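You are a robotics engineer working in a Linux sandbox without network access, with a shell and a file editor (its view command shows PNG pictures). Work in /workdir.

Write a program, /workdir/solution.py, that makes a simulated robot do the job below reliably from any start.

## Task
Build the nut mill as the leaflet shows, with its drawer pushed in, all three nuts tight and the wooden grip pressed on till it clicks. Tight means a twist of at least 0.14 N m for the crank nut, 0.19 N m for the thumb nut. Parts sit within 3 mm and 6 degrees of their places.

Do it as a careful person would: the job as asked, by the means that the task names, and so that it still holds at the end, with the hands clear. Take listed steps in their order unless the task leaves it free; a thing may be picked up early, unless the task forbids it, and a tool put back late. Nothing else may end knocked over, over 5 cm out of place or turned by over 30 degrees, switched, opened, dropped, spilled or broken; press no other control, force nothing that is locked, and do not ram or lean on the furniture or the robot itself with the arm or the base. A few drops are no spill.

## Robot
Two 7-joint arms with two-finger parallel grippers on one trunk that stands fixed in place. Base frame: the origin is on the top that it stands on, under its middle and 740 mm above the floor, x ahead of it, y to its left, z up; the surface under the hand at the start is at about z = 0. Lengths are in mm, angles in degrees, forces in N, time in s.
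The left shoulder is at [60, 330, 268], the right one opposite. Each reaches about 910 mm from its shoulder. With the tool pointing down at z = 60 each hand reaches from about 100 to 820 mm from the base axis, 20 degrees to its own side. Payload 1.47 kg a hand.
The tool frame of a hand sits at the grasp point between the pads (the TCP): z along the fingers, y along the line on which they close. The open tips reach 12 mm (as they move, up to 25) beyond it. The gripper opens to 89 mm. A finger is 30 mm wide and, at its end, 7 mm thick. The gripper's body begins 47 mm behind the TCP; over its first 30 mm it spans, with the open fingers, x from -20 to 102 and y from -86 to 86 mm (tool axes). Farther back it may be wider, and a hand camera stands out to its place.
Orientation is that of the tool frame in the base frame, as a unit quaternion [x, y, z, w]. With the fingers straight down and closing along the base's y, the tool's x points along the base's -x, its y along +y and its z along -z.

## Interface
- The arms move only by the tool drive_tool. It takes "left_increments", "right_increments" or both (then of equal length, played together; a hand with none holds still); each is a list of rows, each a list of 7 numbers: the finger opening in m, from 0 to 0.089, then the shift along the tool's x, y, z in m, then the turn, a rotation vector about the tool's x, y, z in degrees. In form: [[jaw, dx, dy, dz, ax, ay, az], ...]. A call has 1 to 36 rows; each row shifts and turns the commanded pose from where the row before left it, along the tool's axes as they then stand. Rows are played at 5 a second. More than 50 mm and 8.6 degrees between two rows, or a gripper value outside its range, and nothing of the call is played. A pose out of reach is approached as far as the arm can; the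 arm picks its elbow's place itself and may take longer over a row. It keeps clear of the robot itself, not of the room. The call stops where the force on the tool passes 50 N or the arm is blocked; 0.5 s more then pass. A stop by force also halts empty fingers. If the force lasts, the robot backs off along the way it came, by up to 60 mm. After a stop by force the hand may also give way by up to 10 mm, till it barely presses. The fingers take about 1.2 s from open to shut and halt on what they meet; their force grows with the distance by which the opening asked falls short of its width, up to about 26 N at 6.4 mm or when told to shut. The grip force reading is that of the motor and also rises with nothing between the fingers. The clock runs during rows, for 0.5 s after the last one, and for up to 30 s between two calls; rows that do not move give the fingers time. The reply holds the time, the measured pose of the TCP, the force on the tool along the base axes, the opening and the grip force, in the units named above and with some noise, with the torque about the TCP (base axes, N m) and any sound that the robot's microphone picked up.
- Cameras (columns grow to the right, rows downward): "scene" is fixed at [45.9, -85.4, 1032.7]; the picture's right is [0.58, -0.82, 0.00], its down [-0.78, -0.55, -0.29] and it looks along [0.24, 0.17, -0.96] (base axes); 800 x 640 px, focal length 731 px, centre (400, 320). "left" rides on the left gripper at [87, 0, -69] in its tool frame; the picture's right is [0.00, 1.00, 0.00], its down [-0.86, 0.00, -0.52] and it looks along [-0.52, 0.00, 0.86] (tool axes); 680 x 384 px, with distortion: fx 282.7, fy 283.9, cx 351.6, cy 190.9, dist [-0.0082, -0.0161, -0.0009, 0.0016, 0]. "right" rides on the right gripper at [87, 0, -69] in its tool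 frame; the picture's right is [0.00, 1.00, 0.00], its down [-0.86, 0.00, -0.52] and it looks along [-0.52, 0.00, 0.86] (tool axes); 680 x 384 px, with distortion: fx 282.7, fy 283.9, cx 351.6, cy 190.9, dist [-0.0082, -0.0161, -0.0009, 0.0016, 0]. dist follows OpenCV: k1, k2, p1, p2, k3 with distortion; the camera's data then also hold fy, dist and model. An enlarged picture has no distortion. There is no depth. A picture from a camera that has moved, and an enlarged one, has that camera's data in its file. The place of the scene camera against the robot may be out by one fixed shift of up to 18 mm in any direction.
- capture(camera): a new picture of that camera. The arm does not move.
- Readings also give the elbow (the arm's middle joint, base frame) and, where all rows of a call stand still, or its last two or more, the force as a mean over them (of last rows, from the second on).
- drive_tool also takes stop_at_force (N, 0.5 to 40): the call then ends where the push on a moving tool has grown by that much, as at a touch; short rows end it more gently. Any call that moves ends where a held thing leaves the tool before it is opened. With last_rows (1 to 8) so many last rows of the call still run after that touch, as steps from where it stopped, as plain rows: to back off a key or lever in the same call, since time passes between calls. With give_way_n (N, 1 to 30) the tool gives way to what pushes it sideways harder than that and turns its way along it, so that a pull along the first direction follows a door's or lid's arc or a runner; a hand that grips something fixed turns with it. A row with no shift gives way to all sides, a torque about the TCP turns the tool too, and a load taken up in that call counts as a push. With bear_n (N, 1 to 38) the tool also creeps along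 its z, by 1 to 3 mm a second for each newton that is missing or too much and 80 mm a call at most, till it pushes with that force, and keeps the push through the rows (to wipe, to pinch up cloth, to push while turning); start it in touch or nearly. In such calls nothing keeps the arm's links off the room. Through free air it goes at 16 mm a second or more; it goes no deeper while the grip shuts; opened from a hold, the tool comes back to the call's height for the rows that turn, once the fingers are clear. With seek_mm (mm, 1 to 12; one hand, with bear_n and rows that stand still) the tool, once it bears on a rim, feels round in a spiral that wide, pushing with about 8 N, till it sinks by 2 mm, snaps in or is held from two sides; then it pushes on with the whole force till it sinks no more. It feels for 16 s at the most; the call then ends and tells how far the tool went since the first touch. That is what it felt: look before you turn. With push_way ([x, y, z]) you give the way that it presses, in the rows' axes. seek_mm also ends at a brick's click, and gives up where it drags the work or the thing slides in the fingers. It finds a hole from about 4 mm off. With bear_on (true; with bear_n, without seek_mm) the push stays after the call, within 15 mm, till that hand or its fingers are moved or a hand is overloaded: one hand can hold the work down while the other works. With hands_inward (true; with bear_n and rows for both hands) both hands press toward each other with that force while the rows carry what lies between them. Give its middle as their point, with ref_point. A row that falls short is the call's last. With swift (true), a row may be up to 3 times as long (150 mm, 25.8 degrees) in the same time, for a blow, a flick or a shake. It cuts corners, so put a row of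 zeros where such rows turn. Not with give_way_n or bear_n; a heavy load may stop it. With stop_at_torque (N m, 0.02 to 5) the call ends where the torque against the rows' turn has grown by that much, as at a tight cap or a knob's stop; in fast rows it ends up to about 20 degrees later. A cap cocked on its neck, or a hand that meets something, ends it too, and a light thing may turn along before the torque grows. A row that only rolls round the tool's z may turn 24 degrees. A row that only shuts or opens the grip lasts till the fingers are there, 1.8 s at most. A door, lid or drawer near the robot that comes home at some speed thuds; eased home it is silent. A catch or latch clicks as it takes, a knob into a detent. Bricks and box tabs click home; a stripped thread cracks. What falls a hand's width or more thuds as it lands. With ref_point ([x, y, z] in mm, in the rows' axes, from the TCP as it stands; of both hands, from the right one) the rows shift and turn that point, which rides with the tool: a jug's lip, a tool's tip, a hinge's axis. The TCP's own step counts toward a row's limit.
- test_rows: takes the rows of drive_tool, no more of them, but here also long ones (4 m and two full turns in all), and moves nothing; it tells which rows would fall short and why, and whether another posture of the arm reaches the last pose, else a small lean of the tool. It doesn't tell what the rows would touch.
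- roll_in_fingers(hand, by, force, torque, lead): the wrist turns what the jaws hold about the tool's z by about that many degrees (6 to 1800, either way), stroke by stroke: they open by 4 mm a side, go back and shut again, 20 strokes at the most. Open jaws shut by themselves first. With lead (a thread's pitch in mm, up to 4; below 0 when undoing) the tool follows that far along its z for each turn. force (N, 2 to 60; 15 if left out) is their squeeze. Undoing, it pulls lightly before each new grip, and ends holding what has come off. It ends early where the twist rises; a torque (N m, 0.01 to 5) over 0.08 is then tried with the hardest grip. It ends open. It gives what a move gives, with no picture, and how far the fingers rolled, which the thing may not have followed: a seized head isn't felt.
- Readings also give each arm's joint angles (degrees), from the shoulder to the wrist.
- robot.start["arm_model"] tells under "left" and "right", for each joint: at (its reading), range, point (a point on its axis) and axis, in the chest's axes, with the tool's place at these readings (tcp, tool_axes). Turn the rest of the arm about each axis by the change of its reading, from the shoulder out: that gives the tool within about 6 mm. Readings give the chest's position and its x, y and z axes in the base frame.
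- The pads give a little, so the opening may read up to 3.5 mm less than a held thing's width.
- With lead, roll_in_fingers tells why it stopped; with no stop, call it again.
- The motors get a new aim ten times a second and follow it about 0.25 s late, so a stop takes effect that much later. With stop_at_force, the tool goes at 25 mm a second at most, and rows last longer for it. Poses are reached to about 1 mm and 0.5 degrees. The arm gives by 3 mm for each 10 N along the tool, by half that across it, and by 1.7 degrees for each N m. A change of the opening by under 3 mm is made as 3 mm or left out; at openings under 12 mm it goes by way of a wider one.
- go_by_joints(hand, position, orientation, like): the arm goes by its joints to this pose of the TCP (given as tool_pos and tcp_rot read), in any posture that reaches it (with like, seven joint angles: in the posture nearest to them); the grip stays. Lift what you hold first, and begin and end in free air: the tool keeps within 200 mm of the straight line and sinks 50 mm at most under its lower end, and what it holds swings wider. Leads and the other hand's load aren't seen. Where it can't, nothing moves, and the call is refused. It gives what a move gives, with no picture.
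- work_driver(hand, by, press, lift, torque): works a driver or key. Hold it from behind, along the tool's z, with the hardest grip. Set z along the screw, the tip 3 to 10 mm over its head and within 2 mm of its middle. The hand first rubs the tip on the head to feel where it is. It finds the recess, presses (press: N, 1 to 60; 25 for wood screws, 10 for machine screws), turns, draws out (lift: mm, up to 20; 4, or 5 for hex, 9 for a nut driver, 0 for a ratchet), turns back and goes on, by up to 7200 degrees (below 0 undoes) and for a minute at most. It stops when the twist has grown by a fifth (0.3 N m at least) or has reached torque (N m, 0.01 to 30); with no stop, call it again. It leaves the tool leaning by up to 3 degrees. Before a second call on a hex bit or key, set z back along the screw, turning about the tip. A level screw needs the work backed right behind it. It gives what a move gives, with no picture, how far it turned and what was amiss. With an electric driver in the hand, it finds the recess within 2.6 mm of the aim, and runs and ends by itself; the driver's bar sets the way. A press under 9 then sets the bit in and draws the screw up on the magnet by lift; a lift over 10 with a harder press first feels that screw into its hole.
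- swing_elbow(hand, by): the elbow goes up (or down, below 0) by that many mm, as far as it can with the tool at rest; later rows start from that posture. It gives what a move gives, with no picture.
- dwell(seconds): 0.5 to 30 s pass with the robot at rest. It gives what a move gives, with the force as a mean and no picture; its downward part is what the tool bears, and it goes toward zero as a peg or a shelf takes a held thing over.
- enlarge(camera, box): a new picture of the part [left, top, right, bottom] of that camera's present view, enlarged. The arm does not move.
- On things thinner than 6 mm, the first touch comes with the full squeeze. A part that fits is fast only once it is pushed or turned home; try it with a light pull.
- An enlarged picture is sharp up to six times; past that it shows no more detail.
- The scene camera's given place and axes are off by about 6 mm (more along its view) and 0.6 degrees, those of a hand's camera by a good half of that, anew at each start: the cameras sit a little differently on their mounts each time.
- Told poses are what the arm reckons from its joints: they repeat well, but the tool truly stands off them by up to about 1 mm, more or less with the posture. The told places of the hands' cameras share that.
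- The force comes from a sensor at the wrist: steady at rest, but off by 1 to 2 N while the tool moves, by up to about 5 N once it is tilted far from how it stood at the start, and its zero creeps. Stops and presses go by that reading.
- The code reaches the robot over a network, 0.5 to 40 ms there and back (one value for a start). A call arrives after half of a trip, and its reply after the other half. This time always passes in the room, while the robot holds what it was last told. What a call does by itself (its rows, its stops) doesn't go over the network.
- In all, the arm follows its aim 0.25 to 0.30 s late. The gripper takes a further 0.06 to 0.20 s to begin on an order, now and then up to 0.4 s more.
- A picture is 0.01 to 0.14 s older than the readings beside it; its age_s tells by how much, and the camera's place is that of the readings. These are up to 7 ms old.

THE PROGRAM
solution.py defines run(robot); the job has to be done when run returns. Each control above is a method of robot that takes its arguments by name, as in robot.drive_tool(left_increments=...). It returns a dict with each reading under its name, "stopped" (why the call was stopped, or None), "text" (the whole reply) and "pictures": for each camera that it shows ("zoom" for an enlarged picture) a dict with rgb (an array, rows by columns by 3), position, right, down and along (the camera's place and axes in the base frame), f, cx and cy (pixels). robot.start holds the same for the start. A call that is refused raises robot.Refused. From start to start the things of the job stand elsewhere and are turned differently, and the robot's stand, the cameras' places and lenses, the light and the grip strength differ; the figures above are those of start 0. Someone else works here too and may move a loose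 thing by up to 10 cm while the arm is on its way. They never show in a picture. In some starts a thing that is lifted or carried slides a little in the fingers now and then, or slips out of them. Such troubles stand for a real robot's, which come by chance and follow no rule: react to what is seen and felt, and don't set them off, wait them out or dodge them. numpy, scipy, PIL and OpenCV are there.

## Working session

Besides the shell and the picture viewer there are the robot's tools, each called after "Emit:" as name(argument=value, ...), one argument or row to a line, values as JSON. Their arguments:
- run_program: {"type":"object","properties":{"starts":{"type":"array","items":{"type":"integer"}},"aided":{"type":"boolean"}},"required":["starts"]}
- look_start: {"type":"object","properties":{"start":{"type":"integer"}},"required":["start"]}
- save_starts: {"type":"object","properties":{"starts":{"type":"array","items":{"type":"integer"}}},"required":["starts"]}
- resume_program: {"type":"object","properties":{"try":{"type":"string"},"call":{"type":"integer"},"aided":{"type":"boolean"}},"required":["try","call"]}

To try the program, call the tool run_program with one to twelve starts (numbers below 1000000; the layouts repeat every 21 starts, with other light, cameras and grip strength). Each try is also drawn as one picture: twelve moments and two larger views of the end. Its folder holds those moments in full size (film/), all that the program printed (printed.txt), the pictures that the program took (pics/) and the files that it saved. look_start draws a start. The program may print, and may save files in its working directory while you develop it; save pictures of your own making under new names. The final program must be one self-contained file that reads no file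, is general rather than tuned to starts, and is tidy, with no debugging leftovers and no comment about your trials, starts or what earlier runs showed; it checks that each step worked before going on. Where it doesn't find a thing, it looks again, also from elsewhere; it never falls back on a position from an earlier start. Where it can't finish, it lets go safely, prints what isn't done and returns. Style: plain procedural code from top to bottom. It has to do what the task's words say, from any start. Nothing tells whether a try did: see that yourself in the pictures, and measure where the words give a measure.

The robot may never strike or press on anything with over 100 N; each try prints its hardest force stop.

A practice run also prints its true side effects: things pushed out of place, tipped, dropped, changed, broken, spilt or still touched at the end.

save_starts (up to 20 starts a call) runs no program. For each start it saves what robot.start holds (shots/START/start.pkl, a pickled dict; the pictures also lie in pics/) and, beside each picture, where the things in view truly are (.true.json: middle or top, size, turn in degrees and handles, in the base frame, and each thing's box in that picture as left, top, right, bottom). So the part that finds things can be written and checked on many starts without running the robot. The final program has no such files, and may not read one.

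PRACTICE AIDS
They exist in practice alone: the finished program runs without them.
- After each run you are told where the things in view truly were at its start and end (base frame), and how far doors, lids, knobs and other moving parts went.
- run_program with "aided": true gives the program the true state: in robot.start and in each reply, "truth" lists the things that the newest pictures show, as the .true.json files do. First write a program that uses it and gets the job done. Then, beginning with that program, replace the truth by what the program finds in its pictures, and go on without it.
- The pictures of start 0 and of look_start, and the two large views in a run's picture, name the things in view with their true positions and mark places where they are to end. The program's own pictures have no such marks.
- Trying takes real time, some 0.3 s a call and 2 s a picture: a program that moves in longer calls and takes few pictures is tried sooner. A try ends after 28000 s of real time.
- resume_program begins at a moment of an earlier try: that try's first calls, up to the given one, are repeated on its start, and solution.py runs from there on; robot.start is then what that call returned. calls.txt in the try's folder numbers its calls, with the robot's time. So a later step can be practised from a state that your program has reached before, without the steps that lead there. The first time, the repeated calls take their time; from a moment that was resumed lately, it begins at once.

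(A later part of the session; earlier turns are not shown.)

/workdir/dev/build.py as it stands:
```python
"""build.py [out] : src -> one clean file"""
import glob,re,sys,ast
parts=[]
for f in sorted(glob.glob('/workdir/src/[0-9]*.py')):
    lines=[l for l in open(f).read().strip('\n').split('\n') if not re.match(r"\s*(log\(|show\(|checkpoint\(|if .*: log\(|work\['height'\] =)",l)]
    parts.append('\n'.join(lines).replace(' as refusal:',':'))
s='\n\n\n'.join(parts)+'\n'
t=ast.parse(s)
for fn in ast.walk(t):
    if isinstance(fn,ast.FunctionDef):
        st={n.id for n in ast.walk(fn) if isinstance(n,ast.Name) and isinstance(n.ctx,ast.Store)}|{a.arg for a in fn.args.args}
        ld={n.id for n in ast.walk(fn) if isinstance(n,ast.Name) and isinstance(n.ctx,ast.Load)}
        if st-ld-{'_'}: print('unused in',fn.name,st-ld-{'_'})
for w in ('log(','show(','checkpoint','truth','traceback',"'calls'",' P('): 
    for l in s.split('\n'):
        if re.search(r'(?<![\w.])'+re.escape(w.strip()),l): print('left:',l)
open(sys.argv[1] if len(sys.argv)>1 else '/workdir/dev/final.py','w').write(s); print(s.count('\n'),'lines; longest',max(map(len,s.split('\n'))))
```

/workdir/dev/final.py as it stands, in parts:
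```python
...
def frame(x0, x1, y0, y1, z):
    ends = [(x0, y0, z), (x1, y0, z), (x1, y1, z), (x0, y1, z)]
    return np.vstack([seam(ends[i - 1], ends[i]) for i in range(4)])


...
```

```bash
cd /workdir; cat src/00_head.py; cat src/58_survey.py
```

```text
"""Builds the nut mill."""

from functools import partial
from itertools import islice, product

import cv2
import numpy as np
from scipy.spatial.distance import cdist
from scipy.spatial.transform import Rotation


# ---------------------------------------------------------------------------------------------
# Surveying the table
# ---------------------------------------------------------------------------------------------

# Where the left hand looks from (x, y, heading, pitch); the right one mirrors them.
STATIONS = ((400, 100, -34, 0), (420, 100, -34, 40), (450, 330, 0, 40), (400, 560, 25, 30), (340, 520, 25, 0), (390, 330, 0, 0))
# Scores of a close look: one that settles the matter, and the least that is acted on.
SURE, FAINT = 0.33, 0.19


def begin(robot):
    """All that the program knows, as it stands at the start."""
    start = robot.start
    work = {'robot': robot, 'readings': start, 'heard': '', 'builder': None, 'table': None, 'surveys': 0, 'tried': set(), 'mishaps': []}
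    work.update({key: np.zeros((0, 4)) for key in ('clutter', 'first clutter', 'kept free')})
    work.update({key: {} for key in ('things', 'searched', 'first views', 'forked', 'jaw', 'shoulder', 'ranges', 'mount', 'lens', 'light')})
    note_pose(work, 'mast', np.eye(4))
    for hand, base in zip(HANDS, ('arm base 1', 'arm base 2')):
        tool, picture = tool_pose(work, hand), start['pictures'][hand]
        axes = camera_axes(picture)
        work['jaw'][hand] = WIDEST
        work['shoulder'][hand] = np.add(start['chest position'], start['arm_model'][hand]['point'][0])
        work['ranges'][hand] = np.array(start['arm_model'][hand]['range'])
        work['mount'][hand] = pose_at(axes=tool[:3, :3].T @ axes)
        work['lens'][hand] = pose_at(axes.T @ (picture['position'] - tool[:3, 3]))
        work['light'][hand] = light_in(picture['rgb'])
        note_pose(work, base, flat_pose(*work['shoulder'][hand][:2]), 2)
    return work


def tour(work):
    """Wide views of the whole table, from somewhat different places each time."""
    views, dice = [], np.random.default_rng(work['surveys'])
    if work['table'] is None:
        views = [look_wide(work, hand) for hand in HANDS]
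        find_table(work, views)
    else:
        for hand in HANDS:
            park(work, hand)
    for hand in HANDS[::-1]:
        if not held_by(work, hand):
            work['jaw'][hand] = WIDEST
        for place in STATIONS:
            change = dice.uniform(-1, 1, 4) * (40, 60, 25, 10) * (work['surveys'] > 0)
            if travel(work, hand, station(hand, *(place + change))):
                views.append(look_wide(work, hand))
        park(work, hand)
    work['surveys'] += 1
    return views


def go_to_see(work, hand, points, heading, place, pitch=0):
    """Turns the camera toward the heading, at a place that is told from the points' top and turns with it."""
    top, cloud = pose_at((*points[:, :2].mean(0), points[:, 2].max()), tool_axes(heading, pitch)), obstacles(work)
    poses = [top @ pose_at((place + higher * UP) * (1, -1, -1)) for higher in (0, 60, 120)]
    return any(awkwardness(work, hand, pose, work['jaw'][hand], cloud) < 5 and travel(work, hand, pose) for pose in poses)


def look_from(work, hand, name, heading, place):
    box = corners(shape_of(name), pose_of(work, name), 8)
    return look(work, hand, box) if go_to_see(work, hand, box, heading, place) else None


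def fly_round(work, hand):
    """Views of the mill from above, with the camera on different sides and at two heights."""
    out = bearing(pose_of(work, 'body')[:3, 3] - work['shoulder'][hand])
    places = ((-40, 0, 50), (0, 40, 110), (-60, -30, 50), (0, -40, 110), (20, 0, 50))
    views = [look_from(work, hand, 'body', out + roll, place) for roll, place in zip((-140, -70, 0, 70, 140), places)]
    return [view for view in views if view]


def find_front(work, hand):
    """Turns the body's axes so that the side with the slot, which bears bright letters, is at -y."""
    pose, turn = pose_of(work, 'body'), yaw_of(tool_pose(work, hand))
    sides = [(side, yaw_of(pose) + 90 * side + aside) for aside in (0, 25, -25, 50, -50) for side in (-1, 1)]
    for side, heading in sorted(sides[:2], key=lambda option: abs(wrap(option[1] - turn))) + sides[2:]:
        view = look_from(work, hand, 'body', heading, (105, 0, 40))
        if view:
            letters = np.stack(np.meshgrid(np.r_[-65:-35, 35:65], [54 * side], np.r_[24:37], indexing='ij'), -1)[:, 0]
            red = sample(view['rgb'], project(view, carry(pose, letters))[0])[..., 0] / view['light'][0] + 0.02
            contrast = np.percentile(red, 93) / np.percentile(red, 30)
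            log('   front', side, contrast)
            if (contrast > 1.9) == (side > 0):
                note_pose(work, 'body', pose @ turned((0, 0, 180)))
            return
    raise RuntimeError('neither side of the mill can be looked at')


def set_up(work, views):
    """Chooses the hand that builds, and calibrates both cameras."""
    mill = pose_of(work, 'body')[:3, 3]
    builder = min(HANDS, key=lambda hand: np.linalg.norm(mill - work['shoulder'][hand]))
    find_leaflets(work, views)
    calibrate(work, builder, ['body', 'board'], views + fly_round(work, builder))
    calibrate(work, other_hand(builder), ['body', 'board'], views)
    find_table(work, views)
    find_leaflets(work, views)
    find_front(work, builder)
    work['builder'] = builder
    log('   lens', *(work['lens'][h][:3, 3] for h in HANDS), 'body', P(pose_of(work, 'body')), 'table', work['table'].ravel())


def views_of(work, box):
    """Close views of a box, from up to three sides; slanting ones where a hand cannot stand over it."""
    views, hands = [], sorted(HANDS, key=lambda hand: np.linalg.norm(box.mean(0) - work['shoulder'][hand]))
    for pitch, hand in product((0, 45, -35, 70), hands):
        if len(views) < 2 and not held_by(work, hand):
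            out, work['jaw'][hand] = bearing(box.mean(0) - work['shoulder'][hand]), WIDEST
            park(work, other_hand(hand))
            for roll, ahead in ((0, 20), (110, 20), (-110, 20), (0, 100), (60, -30), (-60, -30), (160, 60), (-160, 60)):
                if len(views) < 3 and go_to_see(work, hand, box, out + roll, (ahead, 0, 55), pitch):
                    views.append(look(work, hand, box))
    return views


def credited(work, name, offers):
    """Those offers that there is room for; they count for less where the first survey showed that colour on something else."""
    views, wanted = work['first views'].get(name, ()), COLOURS_OF[kind_of(name)]
    return [(score * (1 - 0.6 * colour_share(shape_of(name), pose, wanted, views)), pose)
            for score, pose in offers if score > 0.06 and not overlaps(work, name, pose)]


def examine(work, name, rough):
    """Looks from near how the part lies at or beside that pose; gives a score and the pose."""
    kind, form = kind_of(name), shape_of(name)
    middle, reach = middle_of(form, rough), np.linalg.norm(form['high'] - form['low']) / 2 + 20
    box = np.array(list(product(middle[0] + (-reach, reach), middle[1] + (-reach, reach), np.add(extent(form, rough), 8)[:, 2])))
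    views = views_of(work, box)
    offers = credited(work, name, [pose_from_near(work, kind, middle, views)])
    if best_of(offers)[0] < SURE:
        images = [unexplained(work, view, but=grounds_for(kind)) for view in views]
        places = likely_places(kind, level_cells(middle[:2] - 90, middle[:2] + 90, middle[2]), views, images, 1)
        offers += credited(work, name, [pose_from_near(work, kind, place, views) for place in places])
    log('   examined', name, P(rough), len(views), [('%.2f' % score, score and P(pose)) for score, pose in offers])
    return best_of(offers)


def search(work, name, views):
    """Looks closely at the few places where the views hint at the missing part, at those seen before last."""
    kind, images, found = kind_of(name), [unexplained(work, view) for view in views], []
    offers = offers_for(work, kind, SHAPES[kind], views, images) + offers_for_fallen(work, kind, views, images)
    offers = [(score, pose, middle_of(SHAPES[kind], pose)) for score, pose in credited(work, name, offers)]
    searched, before = work['searched'].setdefault(name, []), len(work['searched'].get(name, ()))

    def worth(offer):
        times = [np.linalg.norm(offer[2] - place) < 20 for place in searched]
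        return offer[0] * 0.5 ** sum(times) * (not any(times[before:]))

    log('   offers', name, [('%.2f' % o[0], P(o[1])) for o in best_first(offers)[:6]])
    while len(found) < 4 and best_of(found)[0] < SURE and any(map(worth, offers)):
        _, pose, middle = max(offers, key=worth)
        searched.append(middle)
        found.append(examine(work, name, pose))
    score, pose = best_of(found)
    if score > (FAINT if before else SURE - 0.05):
        note_pose(work, name, pose, 1)


def survey(work):
    """Looks the whole table over and brings all that is known of it up to date."""
    views, first = tour(work), not work['builder']
    if first:
        find_table(work, views)
    find_stand(work, 'body', views)
    find_stand(work, 'board', views)
    if first:
        set_up(work, views)
    for name in loose_parts(work) + riders(work, 'board'):
        if not still_there(work, name, views):
            del work['things'][name]
    if first:
        find_parts(work, views)
    find_clutter(work, views)
    missing = [name for name in PARTS if name not in work['things']]
    for name in missing:
        search(work, name, views)
    if missing:
        find_clutter(work, views)
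    if first:
        fixtures = set(work['things']) - {'body', 'board', *PARTS}
        backdrops = [dict(view, colours=unexplained(work, view, but=fixtures), screens=[], slopes={}) for view in views]
        work['first clutter'], work['first views'] = work['clutter'].copy(), dict.fromkeys(work['things'], backdrops)
```

```bash
cd /workdir; cat > src/00_head.py <<'E'
"""Builds the nut mill as its leaflet shows.

The hands' cameras survey the table, and models of the parts are fitted to the pictures. The hand
nearer to the mill builds; the other one fetches far parts and holds the crank against its nut.
Each step is checked by sight or feel. After a mishap the table is surveyed anew and the step is
done again.

Lengths are in mm, angles in degrees and forces in N; poses are 4 x 4 matrices in the base frame.
All that the program knows is kept in the dict `work`.
"""

from functools import partial
from itertools import islice, product

import cv2
import numpy as np
from scipy.spatial.distance import cdist
from scipy.spatial.transform import Rotation
E
python dev/build.py; grep -n '#' dev/final.py | grep -v -- '-----' | cut -c1-170; grep -n -i 'start [0-9]\|trial\|layout\|debug\|print(' dev/final.py; grep -n "open(\|pickle\|import " dev/final.py
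```

```text
2857 lines; longest 149
22:# Poses (4 x 4 matrices; mm and degrees)
91:# Shapes: solids that hide things, and edges (point, tangent) that show in pictures
235:# The mill's parts. Each has its origin under its middle, with z up as it is built in.
371:# Fitting shapes to pictures
516:# Colours
521:# Red and blue over green, as logarithms, for all colours but the last.
575:# The hands
698:# What is known of the things: each stands at a pose, sits on another, or is in a hand
769:# The arms' postures
772:# From shoulder to elbow, wrist and grasp point, each in the axes of its own link.
774:# Balls (x, y, z, radius) that fill the left elbow and forearm, in the forearm's axes.
831:    # The elbow has to stand so that the forearm is square to the wrist's hinge.
900:# Room to move
904:# About how far the hand goes for a degree of each joint.
1140:# Looking with the hands' cameras
1306:# Finding things in wide views
1311:# The ways in which the parts that are not round may lie after a fall.
1314:# Things that look much the same after half a turn, and the point that they turn about.
1593:        # A camera's aim is in doubt, so the farther off a cell is, the more of the top has to show behind it.
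1647:# Surveying the table
1650:# Where the left hand looks from (x, y, heading, pitch); the right one mirrors them.
1652:# Scores of a close look: one that settles the matter, and the least that is acted on.
1827:# Taking and setting down
1830:# How an upright part is held: the spots, the height of the finger tips there, its width between
1831:# the pads, and the headings of the tool in the part's axes.
1848:# Further holds, which only serve to move a part: the crank's pin and the drawer's rear half.
1850:# The x, y and z of the spots inside a part that the pads may cover, however it lies.
1856:# Every way up that a part can be, by tilt and bearing, as the rotation that turns it so.
1858:# These can be built in from how they lie.
1861:# The hopper is held aslant, so that the shaft passes beside the palm.
1898:        # The pads have to reach well past the middle of its top, or they squeeze it out.
1962:    # As a last resort the fingers come askew, and turn the part as they shut.
2123:            # The heights of unknown things are upper bounds; the fingers feel their way where they are lowered.
2133:            # It may lie hidden under a part that leans on it.
2148:# Giving the mill room: it is dragged by its posts till every step can be done on it
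2155:# How the fingers go round the crank's pin, and over and under its grip: height, pitch, rolls, how far
2156:# the grasp point stays before the pin, how far the hand may point aside from its arm, and opening.
2305:        # Whatever holds the mill back counts as an obstacle ahead of it.
2338:# The steps of the leaflet
2341:# For each part: where its foot ends in the mill's axes, the height of what it has to pass over,
2342:# and what it is aimed at.
2359:# The things that those guides belong to.
2361:# How far above its seat the hand lets a part go: spacers slide the last of the way, beside the
2362:# hopper's rim, and nuts are screwed down.
2364:# The thread's pitch and the twist that a nut is tightened with.
2370:# Shifts and turns that are tried in turn where a part does not go down.
2503:        # The crank sags, so the height of its pin is in doubt.
2626:            # The crank's weight leans the shaft as far as its play allows; the bar takes up its own play the other way.
2838:        print(f'At {work["readings"]["time"]:.0f} s: {mishap}.')
2857:    print('Not done: ' + ', '.join(what for what, _ in STEPS[done:]) if done < len(STEPS) else 'The nut mill is built.')
12:from functools import partial
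13:from itertools import islice, product
15:import cv2
16:import numpy as np
17:from scipy.spatial.distance import cdist
18:from scipy.spatial.transform import Rotation
1022:        if joints is not None and is_open([branch[-1], joints]):
1025:            if is_open([joints, other[-1]]):
1056:    def is_open(route):
```

```bash
cd /workdir; ls runs/057_start175/state | head -30 | tr '\n' ' '; (timeout 250 python dev/dry.py 044_start84 fresh; timeout 200 python dev/dry.py 044_start87 fresh) & (timeout 250 python dev/dry.py 044_start86 fresh;  timeout 200 python dev/dry.py 044_start99 fresh); wait
```

```text
mishap1079.pkl mishap254.pkl mishap584.pkl mishap779.pkl mishap98.pkl step1.pkl step10.pkl step11.pkl step12.pkl step13.pkl step14.pkl step15.pkl step16.pkl step2.pkl step3.pkl step4.pkl step5.pkl step6.pkl step7.pkl step8.pkl step9.pkl 044_start84 OK missing [] sim 510 cpu 48 moved ['crank', 'grip'] drags 1 noroute 3 slow [] []
044_start86 OK missing [] sim 475 cpu 64 moved ['grip', 'collar', 'crank'] drags 0 noroute 1 slow ['drawer 24'] []
044_start87 OK missing [] sim 489 cpu 42 moved ['spacer', 'bush'] drags 3 noroute 2 slow [] []
044_start99 OK missing [] sim 477 cpu 40 moved ['crank', 'grip'] drags 1 noroute 0 slow [] []
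```

```bash
cd /workdir; python dev/build.py /workdir/solution.py; python -c "
import ast;ast.parse(open('solution.py').read())
import solution; print('ok')"; rm -rf __pycache__; cp -r src dev/src_final1; cp solution.py dev/solution_final1.py; df -h /workdir | tail -1; free -m | head -2
```

```text
2857 lines; longest 149
ok
/dev/vda        252G   17G   66G  20% /
               total        used        free      shared  buff/cache   available
Mem:            3984         472        3325          13         482        3511
```

Emit:
run_program(
  starts=[188,189,190,192,198,203,204,205,206,208,209],
)

```text
start 188: the program ran to its end; ended at 1726 s after 1021 calls; force stops 0; side effects: none; picture: runs/058_start188/film.png
truly, at the start (base frame, mm): mill body middle [400.0, 46.0, 73.0], turned -22.0 degrees; meal drawer middle [153.0, -3.0, 19.0], turned -72.0 degrees; burr ring middle [474.0, 207.0, 12.0], turned -121.0 degrees; cone shaft middle [484.0, -163.0, 73.0], turned -83.0 degrees; brass hopper middle [404.0, 327.0, 26.0], turned -170.0 degrees; bridge bar middle [439.0, -169.0, 23.0], turned -83.0 degrees; knurled collar middle [229.0, -113.0, 8.0], turned 12.0 degrees; crank arm middle [212.0, -280.0, 16.0], turned 70.0 degrees; long spacer middle [351.0, 213.0, 30.0], turned 75.0 degrees; long spacer middle [261.0, 152.0, 30.0], turned 101.0 degrees; wooden grip middle [301.0, -192.0, 12.0], turned 118.0 degrees; crank nut middle [584.0, -205.0, 9.0], turned -162.0 degrees; thumb nut middle [634.0, -174.0, 9.0], turned -58.0 degrees; thumb nut middle [315.0, -105.0, 9.0], turned 146.0 degrees; leaflet middle [642.0, 89.0, 135.0], turned -88.0 degrees; kulfi mould middle [321.0, -374.0, 43.0], turned 90.0 degrees
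truly, at the end (base frame, mm): mill body middle [409.0, 69.0, 73.0], turned -39.0 degrees; meal drawer middle [398.0, 53.0, 29.0], turned -39.0 degrees; burr ring middle [409.0, 69.0, 76.0], turned 141.0 degrees; cone shaft middle [409.0, 69.0, 119.0], turned -98.0 degrees; brass hopper middle [410.0, 69.0, 96.0], turned 107.0 degrees; bridge bar middle [409.0, 70.0, 129.0], turned -38.0 degrees; nylon bush middle [410.0, 70.0, 139.0], turned -38.0 degrees; knurled collar middle [409.0, 69.0, 151.0], turned 65.0 degrees; crank arm middle [413.0, 32.0, 175.0], turned -84.0 degrees; long spacer middle [364.0, 105.0, 94.0], turned 52.0 degrees; long spacer middle [455.0, 34.0, 94.0], turned 122.0 degrees; wooden grip middle [417.0, -7.0, 189.0], turned 79.0 degrees; crank nut middle [409.0, 69.0, 179.0], turned -39.0 degrees; thumb nut middle [455.0, 33.0, 143.0], turned 149.0 degrees; thumb nut middle [364.0, 106.0, 143.0], turned -179.0 degrees; kulfi mould middle [321.0, -530.0, 43.0], turned 90.0 degrees
At 141 s: the thumb nut 1 is not where it was.
The nut mill is built.

start 189: the program ran to its end; ended at 2173 s after 1380 calls; force stops 0; side effects: kulfi mould1 tipped; kulfi mould2 tipped; kulfi mould1 was pushed out of place; kulfi mould2 was pushed out of place; picture: runs/058_start189/film.png
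truly, at the start (base frame, mm): mill body middle [384.0, 38.0, 73.0], turned 4.0 degrees; meal drawer middle [465.0, 241.0, 19.0], turned -169.0 degrees; burr ring middle [161.0, 97.0, 12.0], turned -43.0 degrees; cone shaft middle [509.0, -151.0, 73.0], turned -93.0 degrees; brass hopper middle [354.0, 307.0, 26.0], turned -76.0 degrees; bridge bar middle [464.0, -149.0, 23.0], turned -93.0 degrees; nylon bush middle [268.0, -291.0, 5.0], turned 171.0 degrees; knurled collar middle [505.0, 3.0, 8.0], turned -168.0 degrees; crank arm middle [166.0, -150.0, 16.0], turned 95.0 degrees; long spacer middle [266.0, 409.0, 30.0], turned 86.0 degrees; long spacer middle [425.0, 140.0, 30.0], turned 161.0 degrees; wooden grip middle [170.0, -308.0, 12.0], turned -109.0 degrees; crank nut middle [255.0, 68.0, 9.0], turned -21.0 degrees; thumb nut middle [357.0, -156.0, 9.0], turned -173.0 degrees; thumb nut middle [299.0, 187.0, 9.0], turned 154.0 degrees; leaflet middle [647.0, 60.0, 135.0], turned -90.0 degrees
truly, at the end (base frame, mm): mill body middle [352.0, 52.0, 73.0], turned -11.0 degrees; meal drawer middle [350.0, 32.0, 29.0], turned -11.0 degrees; burr ring middle [353.0, 51.0, 76.0], turned -43.0 degrees; cone shaft middle [352.0, 50.0, 119.0], turned -54.0 degrees; brass hopper middle [353.0, 51.0, 96.0], turned -177.0 degrees; bridge bar middle [352.0, 51.0, 129.0], turned 169.0 degrees; nylon bush middle [353.0, 50.0, 139.0], turned -70.0 degrees; knurled collar middle [353.0, 50.0, 151.0], turned -81.0 degrees; crank arm middle [376.0, 18.0, 174.0], turned -53.0 degrees; long spacer middle [409.0, 40.0, 94.0], turned 46.0 degrees; long spacer middle [295.0, 62.0, 94.0], turned -133.0 degrees; wooden grip middle [399.0, -14.0, 185.0], turned 2.0 degrees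; crank nut middle [353.0, 48.0, 179.0], turned -91.0 degrees; thumb nut middle [409.0, 41.0, 143.0], turned 142.0 degrees; thumb nut middle [295.0, 62.0, 143.0], turned 90.0 degrees; kulfi mould middle [321.0, -530.0, 43.0], turned 90.0 degrees
At 849 s: the thumb nut 2 is not seen on its thread.
At 1342 s: the thumb nut 2 does not get down and tight.
At 1860 s: something is in the way of the fingers at the grip.
At 1936 s: something is in the way of the fingers at the grip.
The nut mill is built.

start 190: the program ran to its end; ended at 2272 s after 1577 calls; force stops 0; side effects: none; picture: runs/058_start190/film.png
truly, at the start (base frame, mm): mill body middle [400.0, 69.0, 73.0], turned -90.0 degrees; meal drawer middle [139.0, 16.0, 19.0], turned -121.0 degrees; burr ring middle [382.0, 413.0, 12.0], turned 6.0 degrees; cone shaft middle [416.0, -132.0, 73.0], turned -94.0 degrees; brass hopper middle [459.0, 239.0, 26.0], turned -153.0 degrees; bridge bar middle [371.0, -129.0, 23.0], turned -94.0 degrees; nylon bush middle [279.0, 98.0, 5.0], turned 134.0 degrees; knurled collar middle [296.0, 44.0, 8.0], turned -115.0 degrees; crank arm middle [569.0, -222.0, 19.0], turned 24.0 degrees; long spacer middle [475.0, -86.0, 30.0], turned -174.0 degrees; long spacer middle [478.0, 357.0, 30.0], turned -60.0 degrees; wooden grip middle [187.0, -75.0, 12.0], turned 176.0 degrees; crank nut middle [415.0, -257.0, 9.0], turned 102.0 degrees; thumb nut middle [68.0, -140.0, 9.0], turned 77.0 degrees; thumb nut middle [514.0, 64.0, 9.0], turned -132.0 degrees; kulfi mould middle [321.0, -374.0, 43.0], turned 90.0 degrees
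truly, at the end (base frame, mm): mill body middle [400.0, 69.0, 73.0], turned -90.0 degrees; meal drawer middle [380.0, 68.0, 29.0], turned -90.0 degrees; burr ring middle [399.0, 70.0, 76.0], turned -83.0 degrees; cone shaft middle [399.0, 69.0, 119.0], turned -140.0 degrees; brass hopper middle [399.0, 69.0, 96.0], turned 132.0 degrees; bridge bar middle [400.0, 70.0, 129.0], turned -90.0 degrees; nylon bush middle [399.0, 69.0, 139.0], turned 58.0 degrees; knurled collar middle [399.0, 69.0, 151.0], turned -144.0 degrees; crank arm middle [372.0, 41.0, 175.0], turned -133.0 degrees; long spacer middle [400.0, 12.0, 94.0], turned 141.0 degrees; long spacer middle [400.0, 128.0, 94.0], turned -158.0 degrees; wooden grip middle [346.0, 13.0, 188.0], turned -149.0 degrees; crank nut middle [398.0, 69.0, 179.0], turned -168.0 degrees; thumb nut middle [399.0, 127.0, 143.0], turned -140.0 degrees; thumb nut middle [400.0, 11.0, 143.0], turned -60.0 degrees; kulfi mould middle [321.0, -530.0, 43.0], turned 90.0 degrees
At 378 s: the hopper has slipped out of the left hand.
At 616 s: the thumb nut 1 is not where it was.
At 991 s: the thumb nut 2 has slipped out of the left hand.
At 1480 s: the crank stands too high.
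At 1590 s: the crank nut has slipped out of the left hand.
The nut mill is built.

start 192: the program ran to its end; ended at 1732 s after 1005 calls; force stops 0; side effects: none; picture: runs/058_start192/film.png
truly, at the start (base frame, mm): mill body middle [557.0, 407.0, 73.0], turned -6.0 degrees; meal drawer middle [333.0, 84.0, 19.0], turned 48.0 degrees; burr ring middle [320.0, 245.0, 12.0], turned -84.0 degrees; cone shaft middle [479.0, -146.0, 73.0], turned -97.0 degrees; brass hopper middle [294.0, 378.0, 26.0], turned -115.0 degrees; bridge bar middle [435.0, -141.0, 23.0], turned -97.0 degrees; nylon bush middle [230.0, -32.0, 5.0], turned 20.0 degrees; knurled collar middle [264.0, -242.0, 8.0], turned 103.0 degrees; crank arm middle [205.0, -11.0, 16.0], turned 65.0 degrees; long spacer middle [451.0, 228.0, 30.0], turned 77.0 degrees; long spacer middle [401.0, 219.0, 30.0], turned 128.0 degrees; wooden grip middle [237.0, -128.0, 12.0], turned 144.0 degrees; crank nut middle [215.0, -185.0, 9.0], turned -98.0 degrees; thumb nut middle [431.0, 42.0, 9.0], turned -10.0 degrees; thumb nut middle [315.0, -79.0, 9.0], turned -117.0 degrees; parts board middle [437.0, -141.0, 9.0], turned -97.0 degrees
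truly, at the end (base frame, mm): mill body middle [488.0, 367.0, 73.0], turned -5.0 degrees; meal drawer middle [487.0, 348.0, 29.0], turned -5.0 degrees; burr ring middle [488.0, 368.0, 76.0], turned -74.0 degrees; cone shaft middle [489.0, 367.0, 119.0], turned 27.0 degrees; brass hopper middle [488.0, 368.0, 96.0], turned 165.0 degrees; bridge bar middle [488.0, 368.0, 129.0], turned -5.0 degrees; nylon bush middle [489.0, 367.0, 139.0], turned 47.0 degrees; knurled collar middle [489.0, 367.0, 151.0], turned 118.0 degrees; crank arm middle [514.0, 338.0, 175.0], turned -49.0 degrees; long spacer middle [430.0, 372.0, 94.0], turned 67.0 degrees; long spacer middle [546.0, 362.0, 94.0], turned 141.0 degrees; wooden grip middle [540.0, 309.0, 189.0], turned -89.0 degrees; crank nut middle [489.0, 366.0, 179.0], turned -63.0 degrees; thumb nut middle [430.0, 372.0, 143.0], turned 90.0 degrees; thumb nut middle [546.0, 362.0, 143.0], turned 8.0 degrees; kulfi mould middle [321.0, -530.0, 43.0], turned 90.0 degrees
At 1112 s: the collar is not where it was.
The nut mill is built.

start 198: the program ran to its end; ended at 2160 s after 1290 calls; force stops 0; side effects: none; picture: runs/058_start198/film.png
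truly, at the start (base frame, mm): mill body middle [445.0, 173.0, 73.0], turned -84.0 degrees; meal drawer middle [289.0, 378.0, 19.0], turned 163.0 degrees; burr ring middle [149.0, 455.0, 12.0], turned 40.0 degrees; cone shaft middle [448.0, -31.0, 73.0], turned -84.0 degrees; brass hopper middle [497.0, 426.0, 26.0], turned -54.0 degrees; bridge bar middle [403.0, -36.0, 23.0], turned -84.0 degrees; nylon bush middle [177.0, 189.0, 5.0], turned -70.0 degrees; knurled collar middle [265.0, 81.0, 8.0], turned 174.0 degrees; crank arm middle [208.0, 52.0, 28.0], turned 29.0 degrees; long spacer middle [334.0, 120.0, 30.0], turned -77.0 degrees; long spacer middle [402.0, 304.0, 30.0], turned 147.0 degrees; wooden grip middle [153.0, -48.0, 12.0], turned -118.0 degrees; crank nut middle [298.0, -92.0, 9.0], turned -69.0 degrees; thumb nut middle [175.0, 35.0, 9.0], turned 56.0 degrees; thumb nut middle [339.0, 238.0, 9.0], turned 11.0 degrees; parts board middle [406.0, -35.0, 9.0], turned -84.0 degrees
truly, at the end (base frame, mm): mill body middle [445.0, 173.0, 73.0], turned -84.0 degrees; meal drawer middle [425.0, 171.0, 29.0], turned -84.0 degrees; burr ring middle [445.0, 173.0, 76.0], turned -89.0 degrees; cone shaft middle [444.0, 173.0, 119.0], turned -46.0 degrees; brass hopper middle [445.0, 172.0, 96.0], turned -11.0 degrees; bridge bar middle [444.0, 174.0, 129.0], turned -84.0 degrees; nylon bush middle [443.0, 173.0, 139.0], turned -45.0 degrees; knurled collar middle [443.0, 173.0, 151.0], turned -143.0 degrees; crank arm middle [418.0, 143.0, 174.0], turned -129.0 degrees; long spacer middle [450.0, 115.0, 94.0], turned -89.0 degrees; long spacer middle [438.0, 231.0, 94.0], turned 100.0 degrees; wooden grip middle [394.0, 113.0, 187.0], turned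 161.0 degrees; crank nut middle [442.0, 172.0, 179.0], turned 15.0 degrees; thumb nut middle [451.0, 116.0, 143.0], turned 133.0 degrees; thumb nut middle [439.0, 231.0, 143.0], turned -163.0 degrees; kulfi mould middle [321.0, -430.0, 43.0], turned 90.0 degrees
At 471 s: the hopper has slipped out of the left hand.
At 618 s: the hopper has slipped out of the left hand.
At 1286 s: the thumb nut 2 is not to be seen.
The nut mill is built.

start 203: the program ran to its end; ended at 2021 s after 1296 calls; force stops 0; side effects: none; picture: runs/058_start203/film.png
truly, at the start (base frame, mm): mill body middle [275.0, 472.0, 73.0], turned -172.0 degrees; meal drawer middle [174.0, 698.0, 19.0], turned 88.0 degrees; burr ring middle [219.0, 836.0, 12.0], turned -99.0 degrees; cone shaft middle [440.0, 285.0, 73.0], turned -90.0 degrees; brass hopper middle [374.0, 683.0, 26.0], turned 92.0 degrees; bridge bar middle [395.0, 285.0, 23.0], turned -90.0 degrees; nylon bush middle [282.0, 660.0, 5.0], turned 22.0 degrees; knurled collar middle [259.0, 278.0, 8.0], turned 159.0 degrees; crank arm middle [330.0, 123.0, 18.0], turned 82.0 degrees; long spacer middle [375.0, 765.0, 30.0], turned -74.0 degrees; long spacer middle [287.0, 577.0, 30.0], turned -6.0 degrees; wooden grip middle [75.0, 431.0, 12.0], turned 98.0 degrees; crank nut middle [170.0, 161.0, 9.0], turned -20.0 degrees; thumb nut middle [124.0, 483.0, 9.0], turned 136.0 degrees; thumb nut middle [283.0, 193.0, 9.0], turned 178.0 degrees; six-hole deck middle [414.0, 52.0, 11.0], turned -91.0 degrees
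truly, at the end (base frame, mm): mill body middle [354.0, 486.0, 73.0], turned -177.0 degrees; meal drawer middle [352.0, 505.0, 29.0], turned -177.0 degrees; burr ring middle [353.0, 485.0, 76.0], turned -112.0 degrees; cone shaft middle [352.0, 486.0, 119.0], turned 135.0 degrees; brass hopper middle [354.0, 486.0, 96.0], turned -10.0 degrees; bridge bar middle [353.0, 485.0, 129.0], turned -177.0 degrees; nylon bush middle [352.0, 486.0, 139.0], turned -34.0 degrees; knurled collar middle [352.0, 486.0, 151.0], turned -110.0 degrees; crank arm middle [324.0, 514.0, 174.0], turned 136.0 degrees; long spacer middle [296.0, 483.0, 94.0], turned -137.0 degrees; long spacer middle [411.0, 489.0, 94.0], turned -95.0 degrees; wooden grip middle [296.0, 541.0, 185.0], turned -153.0 degrees; crank nut middle [351.0, 487.0, 179.0], turned 57.0 degrees; thumb nut middle [296.0, 483.0, 143.0], turned 25.0 degrees; thumb nut middle [412.0, 489.0, 143.0], turned 147.0 degrees; bamboo stick middle [378.0, -455.0, 74.0], turned 90.0 degrees
At 1720 s: the crank is not where it was.
At 1958 s: something is in the way of the fingers at the crank.
The nut mill is built.

start 204: the program ran to its end; ended at 1948 s after 1224 calls; force stops 0; side effects: none; picture: runs/058_start204/film.png
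truly, at the start (base frame, mm): mill body middle [328.0, 439.0, 73.0], turned -75.0 degrees; meal drawer middle [254.0, 662.0, 19.0], turned 2.0 degrees; burr ring middle [478.0, 581.0, 12.0], turned 134.0 degrees; cone shaft middle [490.0, 235.0, 73.0], turned -90.0 degrees; brass hopper middle [380.0, 772.0, 26.0], turned 21.0 degrees; bridge bar middle [445.0, 235.0, 23.0], turned -90.0 degrees; nylon bush middle [345.0, 196.0, 5.0], turned -2.0 degrees; knurled collar middle [459.0, 394.0, 8.0], turned -91.0 degrees; crank arm middle [178.0, 422.0, 16.0], turned -151.0 degrees; long spacer middle [485.0, 648.0, 30.0], turned 37.0 degrees; long spacer middle [476.0, 488.0, 30.0], turned 63.0 degrees; wooden grip middle [90.0, 251.0, 12.0], turned 66.0 degrees; crank nut middle [162.0, 123.0, 9.0], turned 168.0 degrees; thumb nut middle [378.0, 660.0, 9.0], turned -112.0 degrees; thumb nut middle [612.0, 152.0, 9.0], turned 136.0 degrees; kulfi mould middle [321.0, 26.0, 43.0], turned 90.0 degrees
truly, at the end (base frame, mm): mill body middle [344.0, 502.0, 73.0], turned -106.0 degrees; meal drawer middle [325.0, 506.0, 29.0], turned -106.0 degrees; burr ring middle [343.0, 502.0, 76.0], turned 103.0 degrees; cone shaft middle [343.0, 502.0, 119.0], turned -165.0 degrees; brass hopper middle [344.0, 503.0, 96.0], turned 35.0 degrees; bridge bar middle [344.0, 502.0, 129.0], turned -107.0 degrees; nylon bush middle [343.0, 502.0, 139.0], turned 38.0 degrees; knurled collar middle [343.0, 502.0, 151.0], turned -95.0 degrees; crank arm middle [310.0, 483.0, 175.0], turned -150.0 degrees; long spacer middle [328.0, 446.0, 94.0], turned 70.0 degrees; long spacer middle [360.0, 557.0, 94.0], turned 94.0 degrees; wooden grip middle [276.0, 464.0, 189.0], turned 63.0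 degrees; crank nut middle [342.0, 502.0, 179.0], turned 61.0 degrees; thumb nut middle [360.0, 557.0, 143.0], turned -76.0 degrees; thumb nut middle [327.0, 446.0, 143.0], turned -103.0 degrees; bamboo stick middle [428.0, -505.0, 74.0], turned 90.0 degrees
At 174 s: the crank is not where it was.
At 1240 s: the crank has slipped out of the left hand.
The nut mill is built.

start 205: the program ran to its end; ended at 1790 s after 1053 calls; force stops 0; side effects: none; picture: runs/058_start205/film.png
truly, at the start (base frame, mm): mill body middle [412.0, 319.0, 73.0], turned 113.0 degrees; meal drawer middle [187.0, 397.0, 19.0], turned 91.0 degrees; burr ring middle [281.0, 156.0, 12.0], turned -38.0 degrees; cone shaft middle [478.0, 44.0, 73.0], turned -97.0 degrees; brass hopper middle [588.0, 586.0, 26.0], turned 101.0 degrees; bridge bar middle [433.0, 49.0, 23.0], turned -97.0 degrees; nylon bush middle [129.0, 195.0, 5.0], turned -154.0 degrees; knurled collar middle [599.0, -17.0, 8.0], turned -87.0 degrees; crank arm middle [481.0, -61.0, 16.0], turned 177.0 degrees; long spacer middle [474.0, 497.0, 30.0], turned 144.0 degrees; long spacer middle [459.0, 563.0, 30.0], turned -17.0 degrees; wooden grip middle [218.0, -61.0, 12.0], turned 119.0 degrees; crank nut middle [246.0, 229.0, 9.0], turned -65.0 degrees; thumb nut middle [109.0, 250.0, 9.0], turned -46.0 degrees; thumb nut middle [189.0, 303.0, 9.0], turned 152.0 degrees; leaflet middle [647.0, -480.0, 135.0], turned -90.0 degrees
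truly, at the end (base frame, mm): mill body middle [362.0, 311.0, 73.0], turned 80.0 degrees; meal drawer middle [381.0, 308.0, 29.0], turned 80.0 degrees; burr ring middle [362.0, 312.0, 76.0], turned 42.0 degrees; cone shaft middle [363.0, 312.0, 119.0], turned 24.0 degrees; brass hopper middle [362.0, 312.0, 96.0], turned 15.0 degrees; bridge bar middle [362.0, 312.0, 129.0], turned 80.0 degrees; nylon bush middle [363.0, 312.0, 139.0], turned -11.0 degrees; knurled collar middle [363.0, 313.0, 151.0], turned -81.0 degrees; crank arm middle [395.0, 334.0, 175.0], turned 34.0 degrees; long spacer middle [372.0, 369.0, 94.0], turned -150.0 degrees; long spacer middle [352.0, 255.0, 94.0], turned 36.0 degrees; wooden grip middle [428.0, 356.0, 187.0], turned -10.0 degrees; crank nut middle [364.0, 314.0, 179.0], turned -154.0 degrees; thumb nut middle [372.0, 368.0, 143.0], turned 100.0 degrees; thumb nut middle [351.0, 254.0, 143.0], turned 74.0 degrees; kulfi stand base middle [378.0, -480.0, 44.0], turned -90.0 degrees
The nut mill is built.

start 206: the program ran to its end; ended at 1809 s after 1011 calls; force stops 0; side effects: none; picture: runs/058_start206/film.png
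truly, at the start (base frame, mm): mill body middle [325.0, 81.0, 73.0], turned -38.0 degrees; meal drawer middle [494.0, 40.0, 19.0], turned 168.0 degrees; burr ring middle [174.0, 118.0, 12.0], turned 103.0 degrees; cone shaft middle [498.0, -185.0, 73.0], turned -92.0 degrees; brass hopper middle [618.0, 326.0, 26.0], turned -118.0 degrees; bridge bar middle [453.0, -183.0, 23.0], turned -92.0 degrees; nylon bush middle [201.0, -233.0, 5.0], turned -62.0 degrees; knurled collar middle [144.0, -149.0, 8.0], turned -88.0 degrees; crank arm middle [181.0, -27.0, 28.0], turned 84.0 degrees; long spacer middle [394.0, 346.0, 30.0], turned 158.0 degrees; long spacer middle [435.0, 246.0, 30.0], turned -110.0 degrees; wooden grip middle [271.0, -47.0, 12.0], turned 125.0 degrees; crank nut middle [180.0, -57.0, 10.0], turned 55.0 degrees; thumb nut middle [311.0, -128.0, 9.0], turned 81.0 degrees; thumb nut middle [155.0, -100.0, 9.0], turned -144.0 degrees; parts board middle [456.0, -183.0, 9.0], turned -92.0 degrees
truly, at the end (base frame, mm): mill body middle [325.0, 81.0, 73.0], turned -38.0 degrees; meal drawer middle [314.0, 65.0, 29.0], turned -38.0 degrees; burr ring middle [325.0, 80.0, 76.0], turned 126.0 degrees; cone shaft middle [324.0, 80.0, 119.0], turned 5.0 degrees; brass hopper middle [326.0, 80.0, 96.0], turned -140.0 degrees; bridge bar middle [324.0, 81.0, 129.0], turned 143.0 degrees; nylon bush middle [324.0, 80.0, 139.0], turned -57.0 degrees; knurled collar middle [324.0, 80.0, 151.0], turned -40.0 degrees; crank arm middle [330.0, 41.0, 174.0], turned -81.0 degrees; long spacer middle [370.0, 45.0, 94.0], turned 107.0 degrees; long spacer middle [279.0, 117.0, 94.0], turned -135.0 degrees; wooden grip middle [336.0, 3.0, 186.0], turned -149.0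 degrees; crank nut middle [324.0, 79.0, 179.0], turned -178.0 degrees; thumb nut middle [371.0, 46.0, 143.0], turned 157.0 degrees; thumb nut middle [279.0, 116.0, 143.0], turned -11.0 degrees; kulfi mould middle [321.0, -530.0, 43.0], turned 90.0 degrees
At 1335 s: the crank nut is not to be seen.
The nut mill is built.

start 208: the program ran to its end; ended at 1805 s after 1270 calls; force stops 0; side effects: mill grip on the floor; picture: runs/058_start208/film.png
truly, at the start (base frame, mm): mill body middle [396.0, 230.0, 73.0], turned 88.0 degrees; meal drawer middle [122.0, 163.0, 19.0], turned -147.0 degrees; burr ring middle [277.0, 75.0, 12.0], turned -131.0 degrees; cone shaft middle [482.0, -35.0, 73.0], turned -84.0 degrees; brass hopper middle [240.0, 473.0, 26.0], turned 162.0 degrees; bridge bar middle [438.0, -40.0, 23.0], turned -84.0 degrees; nylon bush middle [249.0, 144.0, 5.0], turned -143.0 degrees; knurled collar middle [505.0, 114.0, 8.0], turned -174.0 degrees; crank arm middle [363.0, -56.0, 16.0], turned 94.0 degrees; long spacer middle [548.0, 485.0, 30.0], turned 103.0 degrees; long spacer middle [364.0, 90.0, 30.0], turned 119.0 degrees; wooden grip middle [251.0, -202.0, 12.0], turned 98.0 degrees; crank nut middle [277.0, -40.0, 9.0], turned 45.0 degrees; thumb nut middle [195.0, -36.0, 9.0], turned -81.0 degrees; thumb nut middle [273.0, 242.0, 9.0], turned -29.0 degrees; parts board middle [441.0, -39.0, 9.0], turned -84.0 degrees
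truly, at the end (base frame, mm): mill body middle [359.0, 289.0, 73.0], turned 117.0 degrees; burr ring middle [358.0, 289.0, 76.0], turned -103.0 degrees; cone shaft middle [358.0, 288.0, 119.0], turned -60.0 degrees; brass hopper middle [359.0, 289.0, 96.0], turned -21.0 degrees; bridge bar middle [359.0, 289.0, 129.0], turned -63.0 degrees; nylon bush middle [359.0, 288.0, 139.0], turned -162.0 degrees; knurled collar middle [358.0, 288.0, 151.0], turned -38.0 degrees; crank arm middle [329.0, 263.0, 175.0], turned -141.0 degrees; long spacer middle [333.0, 341.0, 94.0], turned 25.0 degrees; long spacer middle [385.0, 237.0, 94.0], turned 113.0 degrees; crank nut middle [358.0, 286.0, 179.0], turned 175.0 degrees; thumb nut middle [385.0, 237.0, 143.0], turned 27.0 degrees; thumb nut middle [332.0, 341.0, 143.0], turned 155.0 degrees; kulfi mould middle [321.0, -430.0, 43.0], turned 90.0 degrees; kulfi mould middle [243.0, -430.0, 43.0], turned 90.0 degrees; kulfi stand base middle [378.0, -580.0, 44.0], turned -90.0 degrees
At 1563 s: the grip has slipped out of the left hand.
At 1618 s: the grip is not to be seen.
At 1665 s: the grip is not to be seen.
At 1710 s: the grip is not to be seen.
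At 1756 s: the grip is not to be seen.
At 1802 s: the grip is not to be seen.
Not done: fitting the grip, pressing the grip on, turning the crank to its place

start 209: the program ran to its end; ended at 986 s after 953 calls; force stops 0; side effects: none; picture: runs/058_start209/film.png
truly, at the start (base frame, mm): mill body middle [400.0, 46.0, 73.0], turned -22.0 degrees; meal drawer middle [153.0, -3.0, 19.0], turned -72.0 degrees; burr ring middle [474.0, 207.0, 12.0], turned -121.0 degrees; cone shaft middle [484.0, -163.0, 73.0], turned -83.0 degrees; brass hopper middle [404.0, 327.0, 26.0], turned -170.0 degrees; bridge bar middle [439.0, -169.0, 23.0], turned -83.0 degrees; knurled collar middle [229.0, -113.0, 8.0], turned 12.0 degrees; crank arm middle [212.0, -280.0, 16.0], turned 70.0 degrees; long spacer middle [351.0, 213.0, 30.0], turned 75.0 degrees; long spacer middle [261.0, 152.0, 30.0], turned 101.0 degrees; wooden grip middle [301.0, -192.0, 12.0], turned 118.0 degrees; crank nut middle [584.0, -205.0, 9.0], turned -162.0 degrees; thumb nut middle [634.0, -174.0, 9.0], turned -58.0 degrees; thumb nut middle [315.0, -105.0, 9.0], turned 146.0 degrees; kulfi mould middle [321.0, -374.0, 43.0], turned 90.0 degrees; parts board middle [442.0, -168.0, 9.0], turned -83.0 degrees
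truly, at the end (base frame, mm): mill body middle [410.0, 69.0, 73.0], turned -39.0 degrees; meal drawer middle [399.0, 54.0, 29.0], turned -39.0 degrees; burr ring middle [410.0, 70.0, 76.0], turned 138.0 degrees; cone shaft middle [410.0, 70.0, 119.0], turned -99.0 degrees; brass hopper middle [410.0, 70.0, 96.0], turned 144.0 degrees; bridge bar middle [484.0, -170.0, 13.0], turned -26.0 degrees; nylon bush middle [123.0, -226.0, 5.0], turned -14.0 degrees; knurled collar middle [229.0, -113.0, 8.0], turned 12.0 degrees; crank arm middle [212.0, -280.0, 16.0], turned 70.0 degrees; long spacer middle [365.0, 106.0, 94.0], turned 53.0 degrees; long spacer middle [456.0, 33.0, 94.0], turned 123.0 degrees; wooden grip middle [301.0, -192.0, 12.0], turned 118.0 degrees; crank nut middle [320.0, -120.0, 9.0], turned 133.0 degrees; thumb nut middle [634.0, -174.0, 9.0], turned -58.0 degrees; thumb nut middle [244.0, 76.0, 9.0], turned 82.0 degrees; kulfi mould middle [321.0, -530.0, 43.0], turned 90.0 degrees
At 602 s: the bar has slipped out of the left hand.
At 701 s: the bar has slipped out of the left hand.
At 822 s: no hand can take the bar.
At 868 s: no hand can take the bar.
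At 904 s: no hand can take the bar.
At 942 s: no hand can take the bar.
At 986 s: no hand can take the bar.
Not done: fitting the bar, fitting the thumb nut 1, fitting the thumb nut 2, fitting the bush, fitting the collar, fitting the crank, fitting the crank nut, fitting the grip, pressing the grip on, turning the crank to its place
```

```bash
cd /workdir; ls runs/058_start189 runs/058_start189/film; ls runs/058_start189/pics | tail -5; ls runs/058_start189/pics | wc -l
```

```text
runs/058_start189:
calls.txt
film
film.png
pics
printed.txt
solution.py

runs/058_start189/film:
00_0s.png
01_65s.png
02_165s.png
03_230s.png
04_354s.png
05_488s.png
06_781s.png
07_1084s.png
08_1346s.png
09_1587s.png
10_1955s.png
11_2173s.png
979_zoom.png
989_zoom.json
989_zoom.png
996_zoom.json
996_zoom.png
786
```

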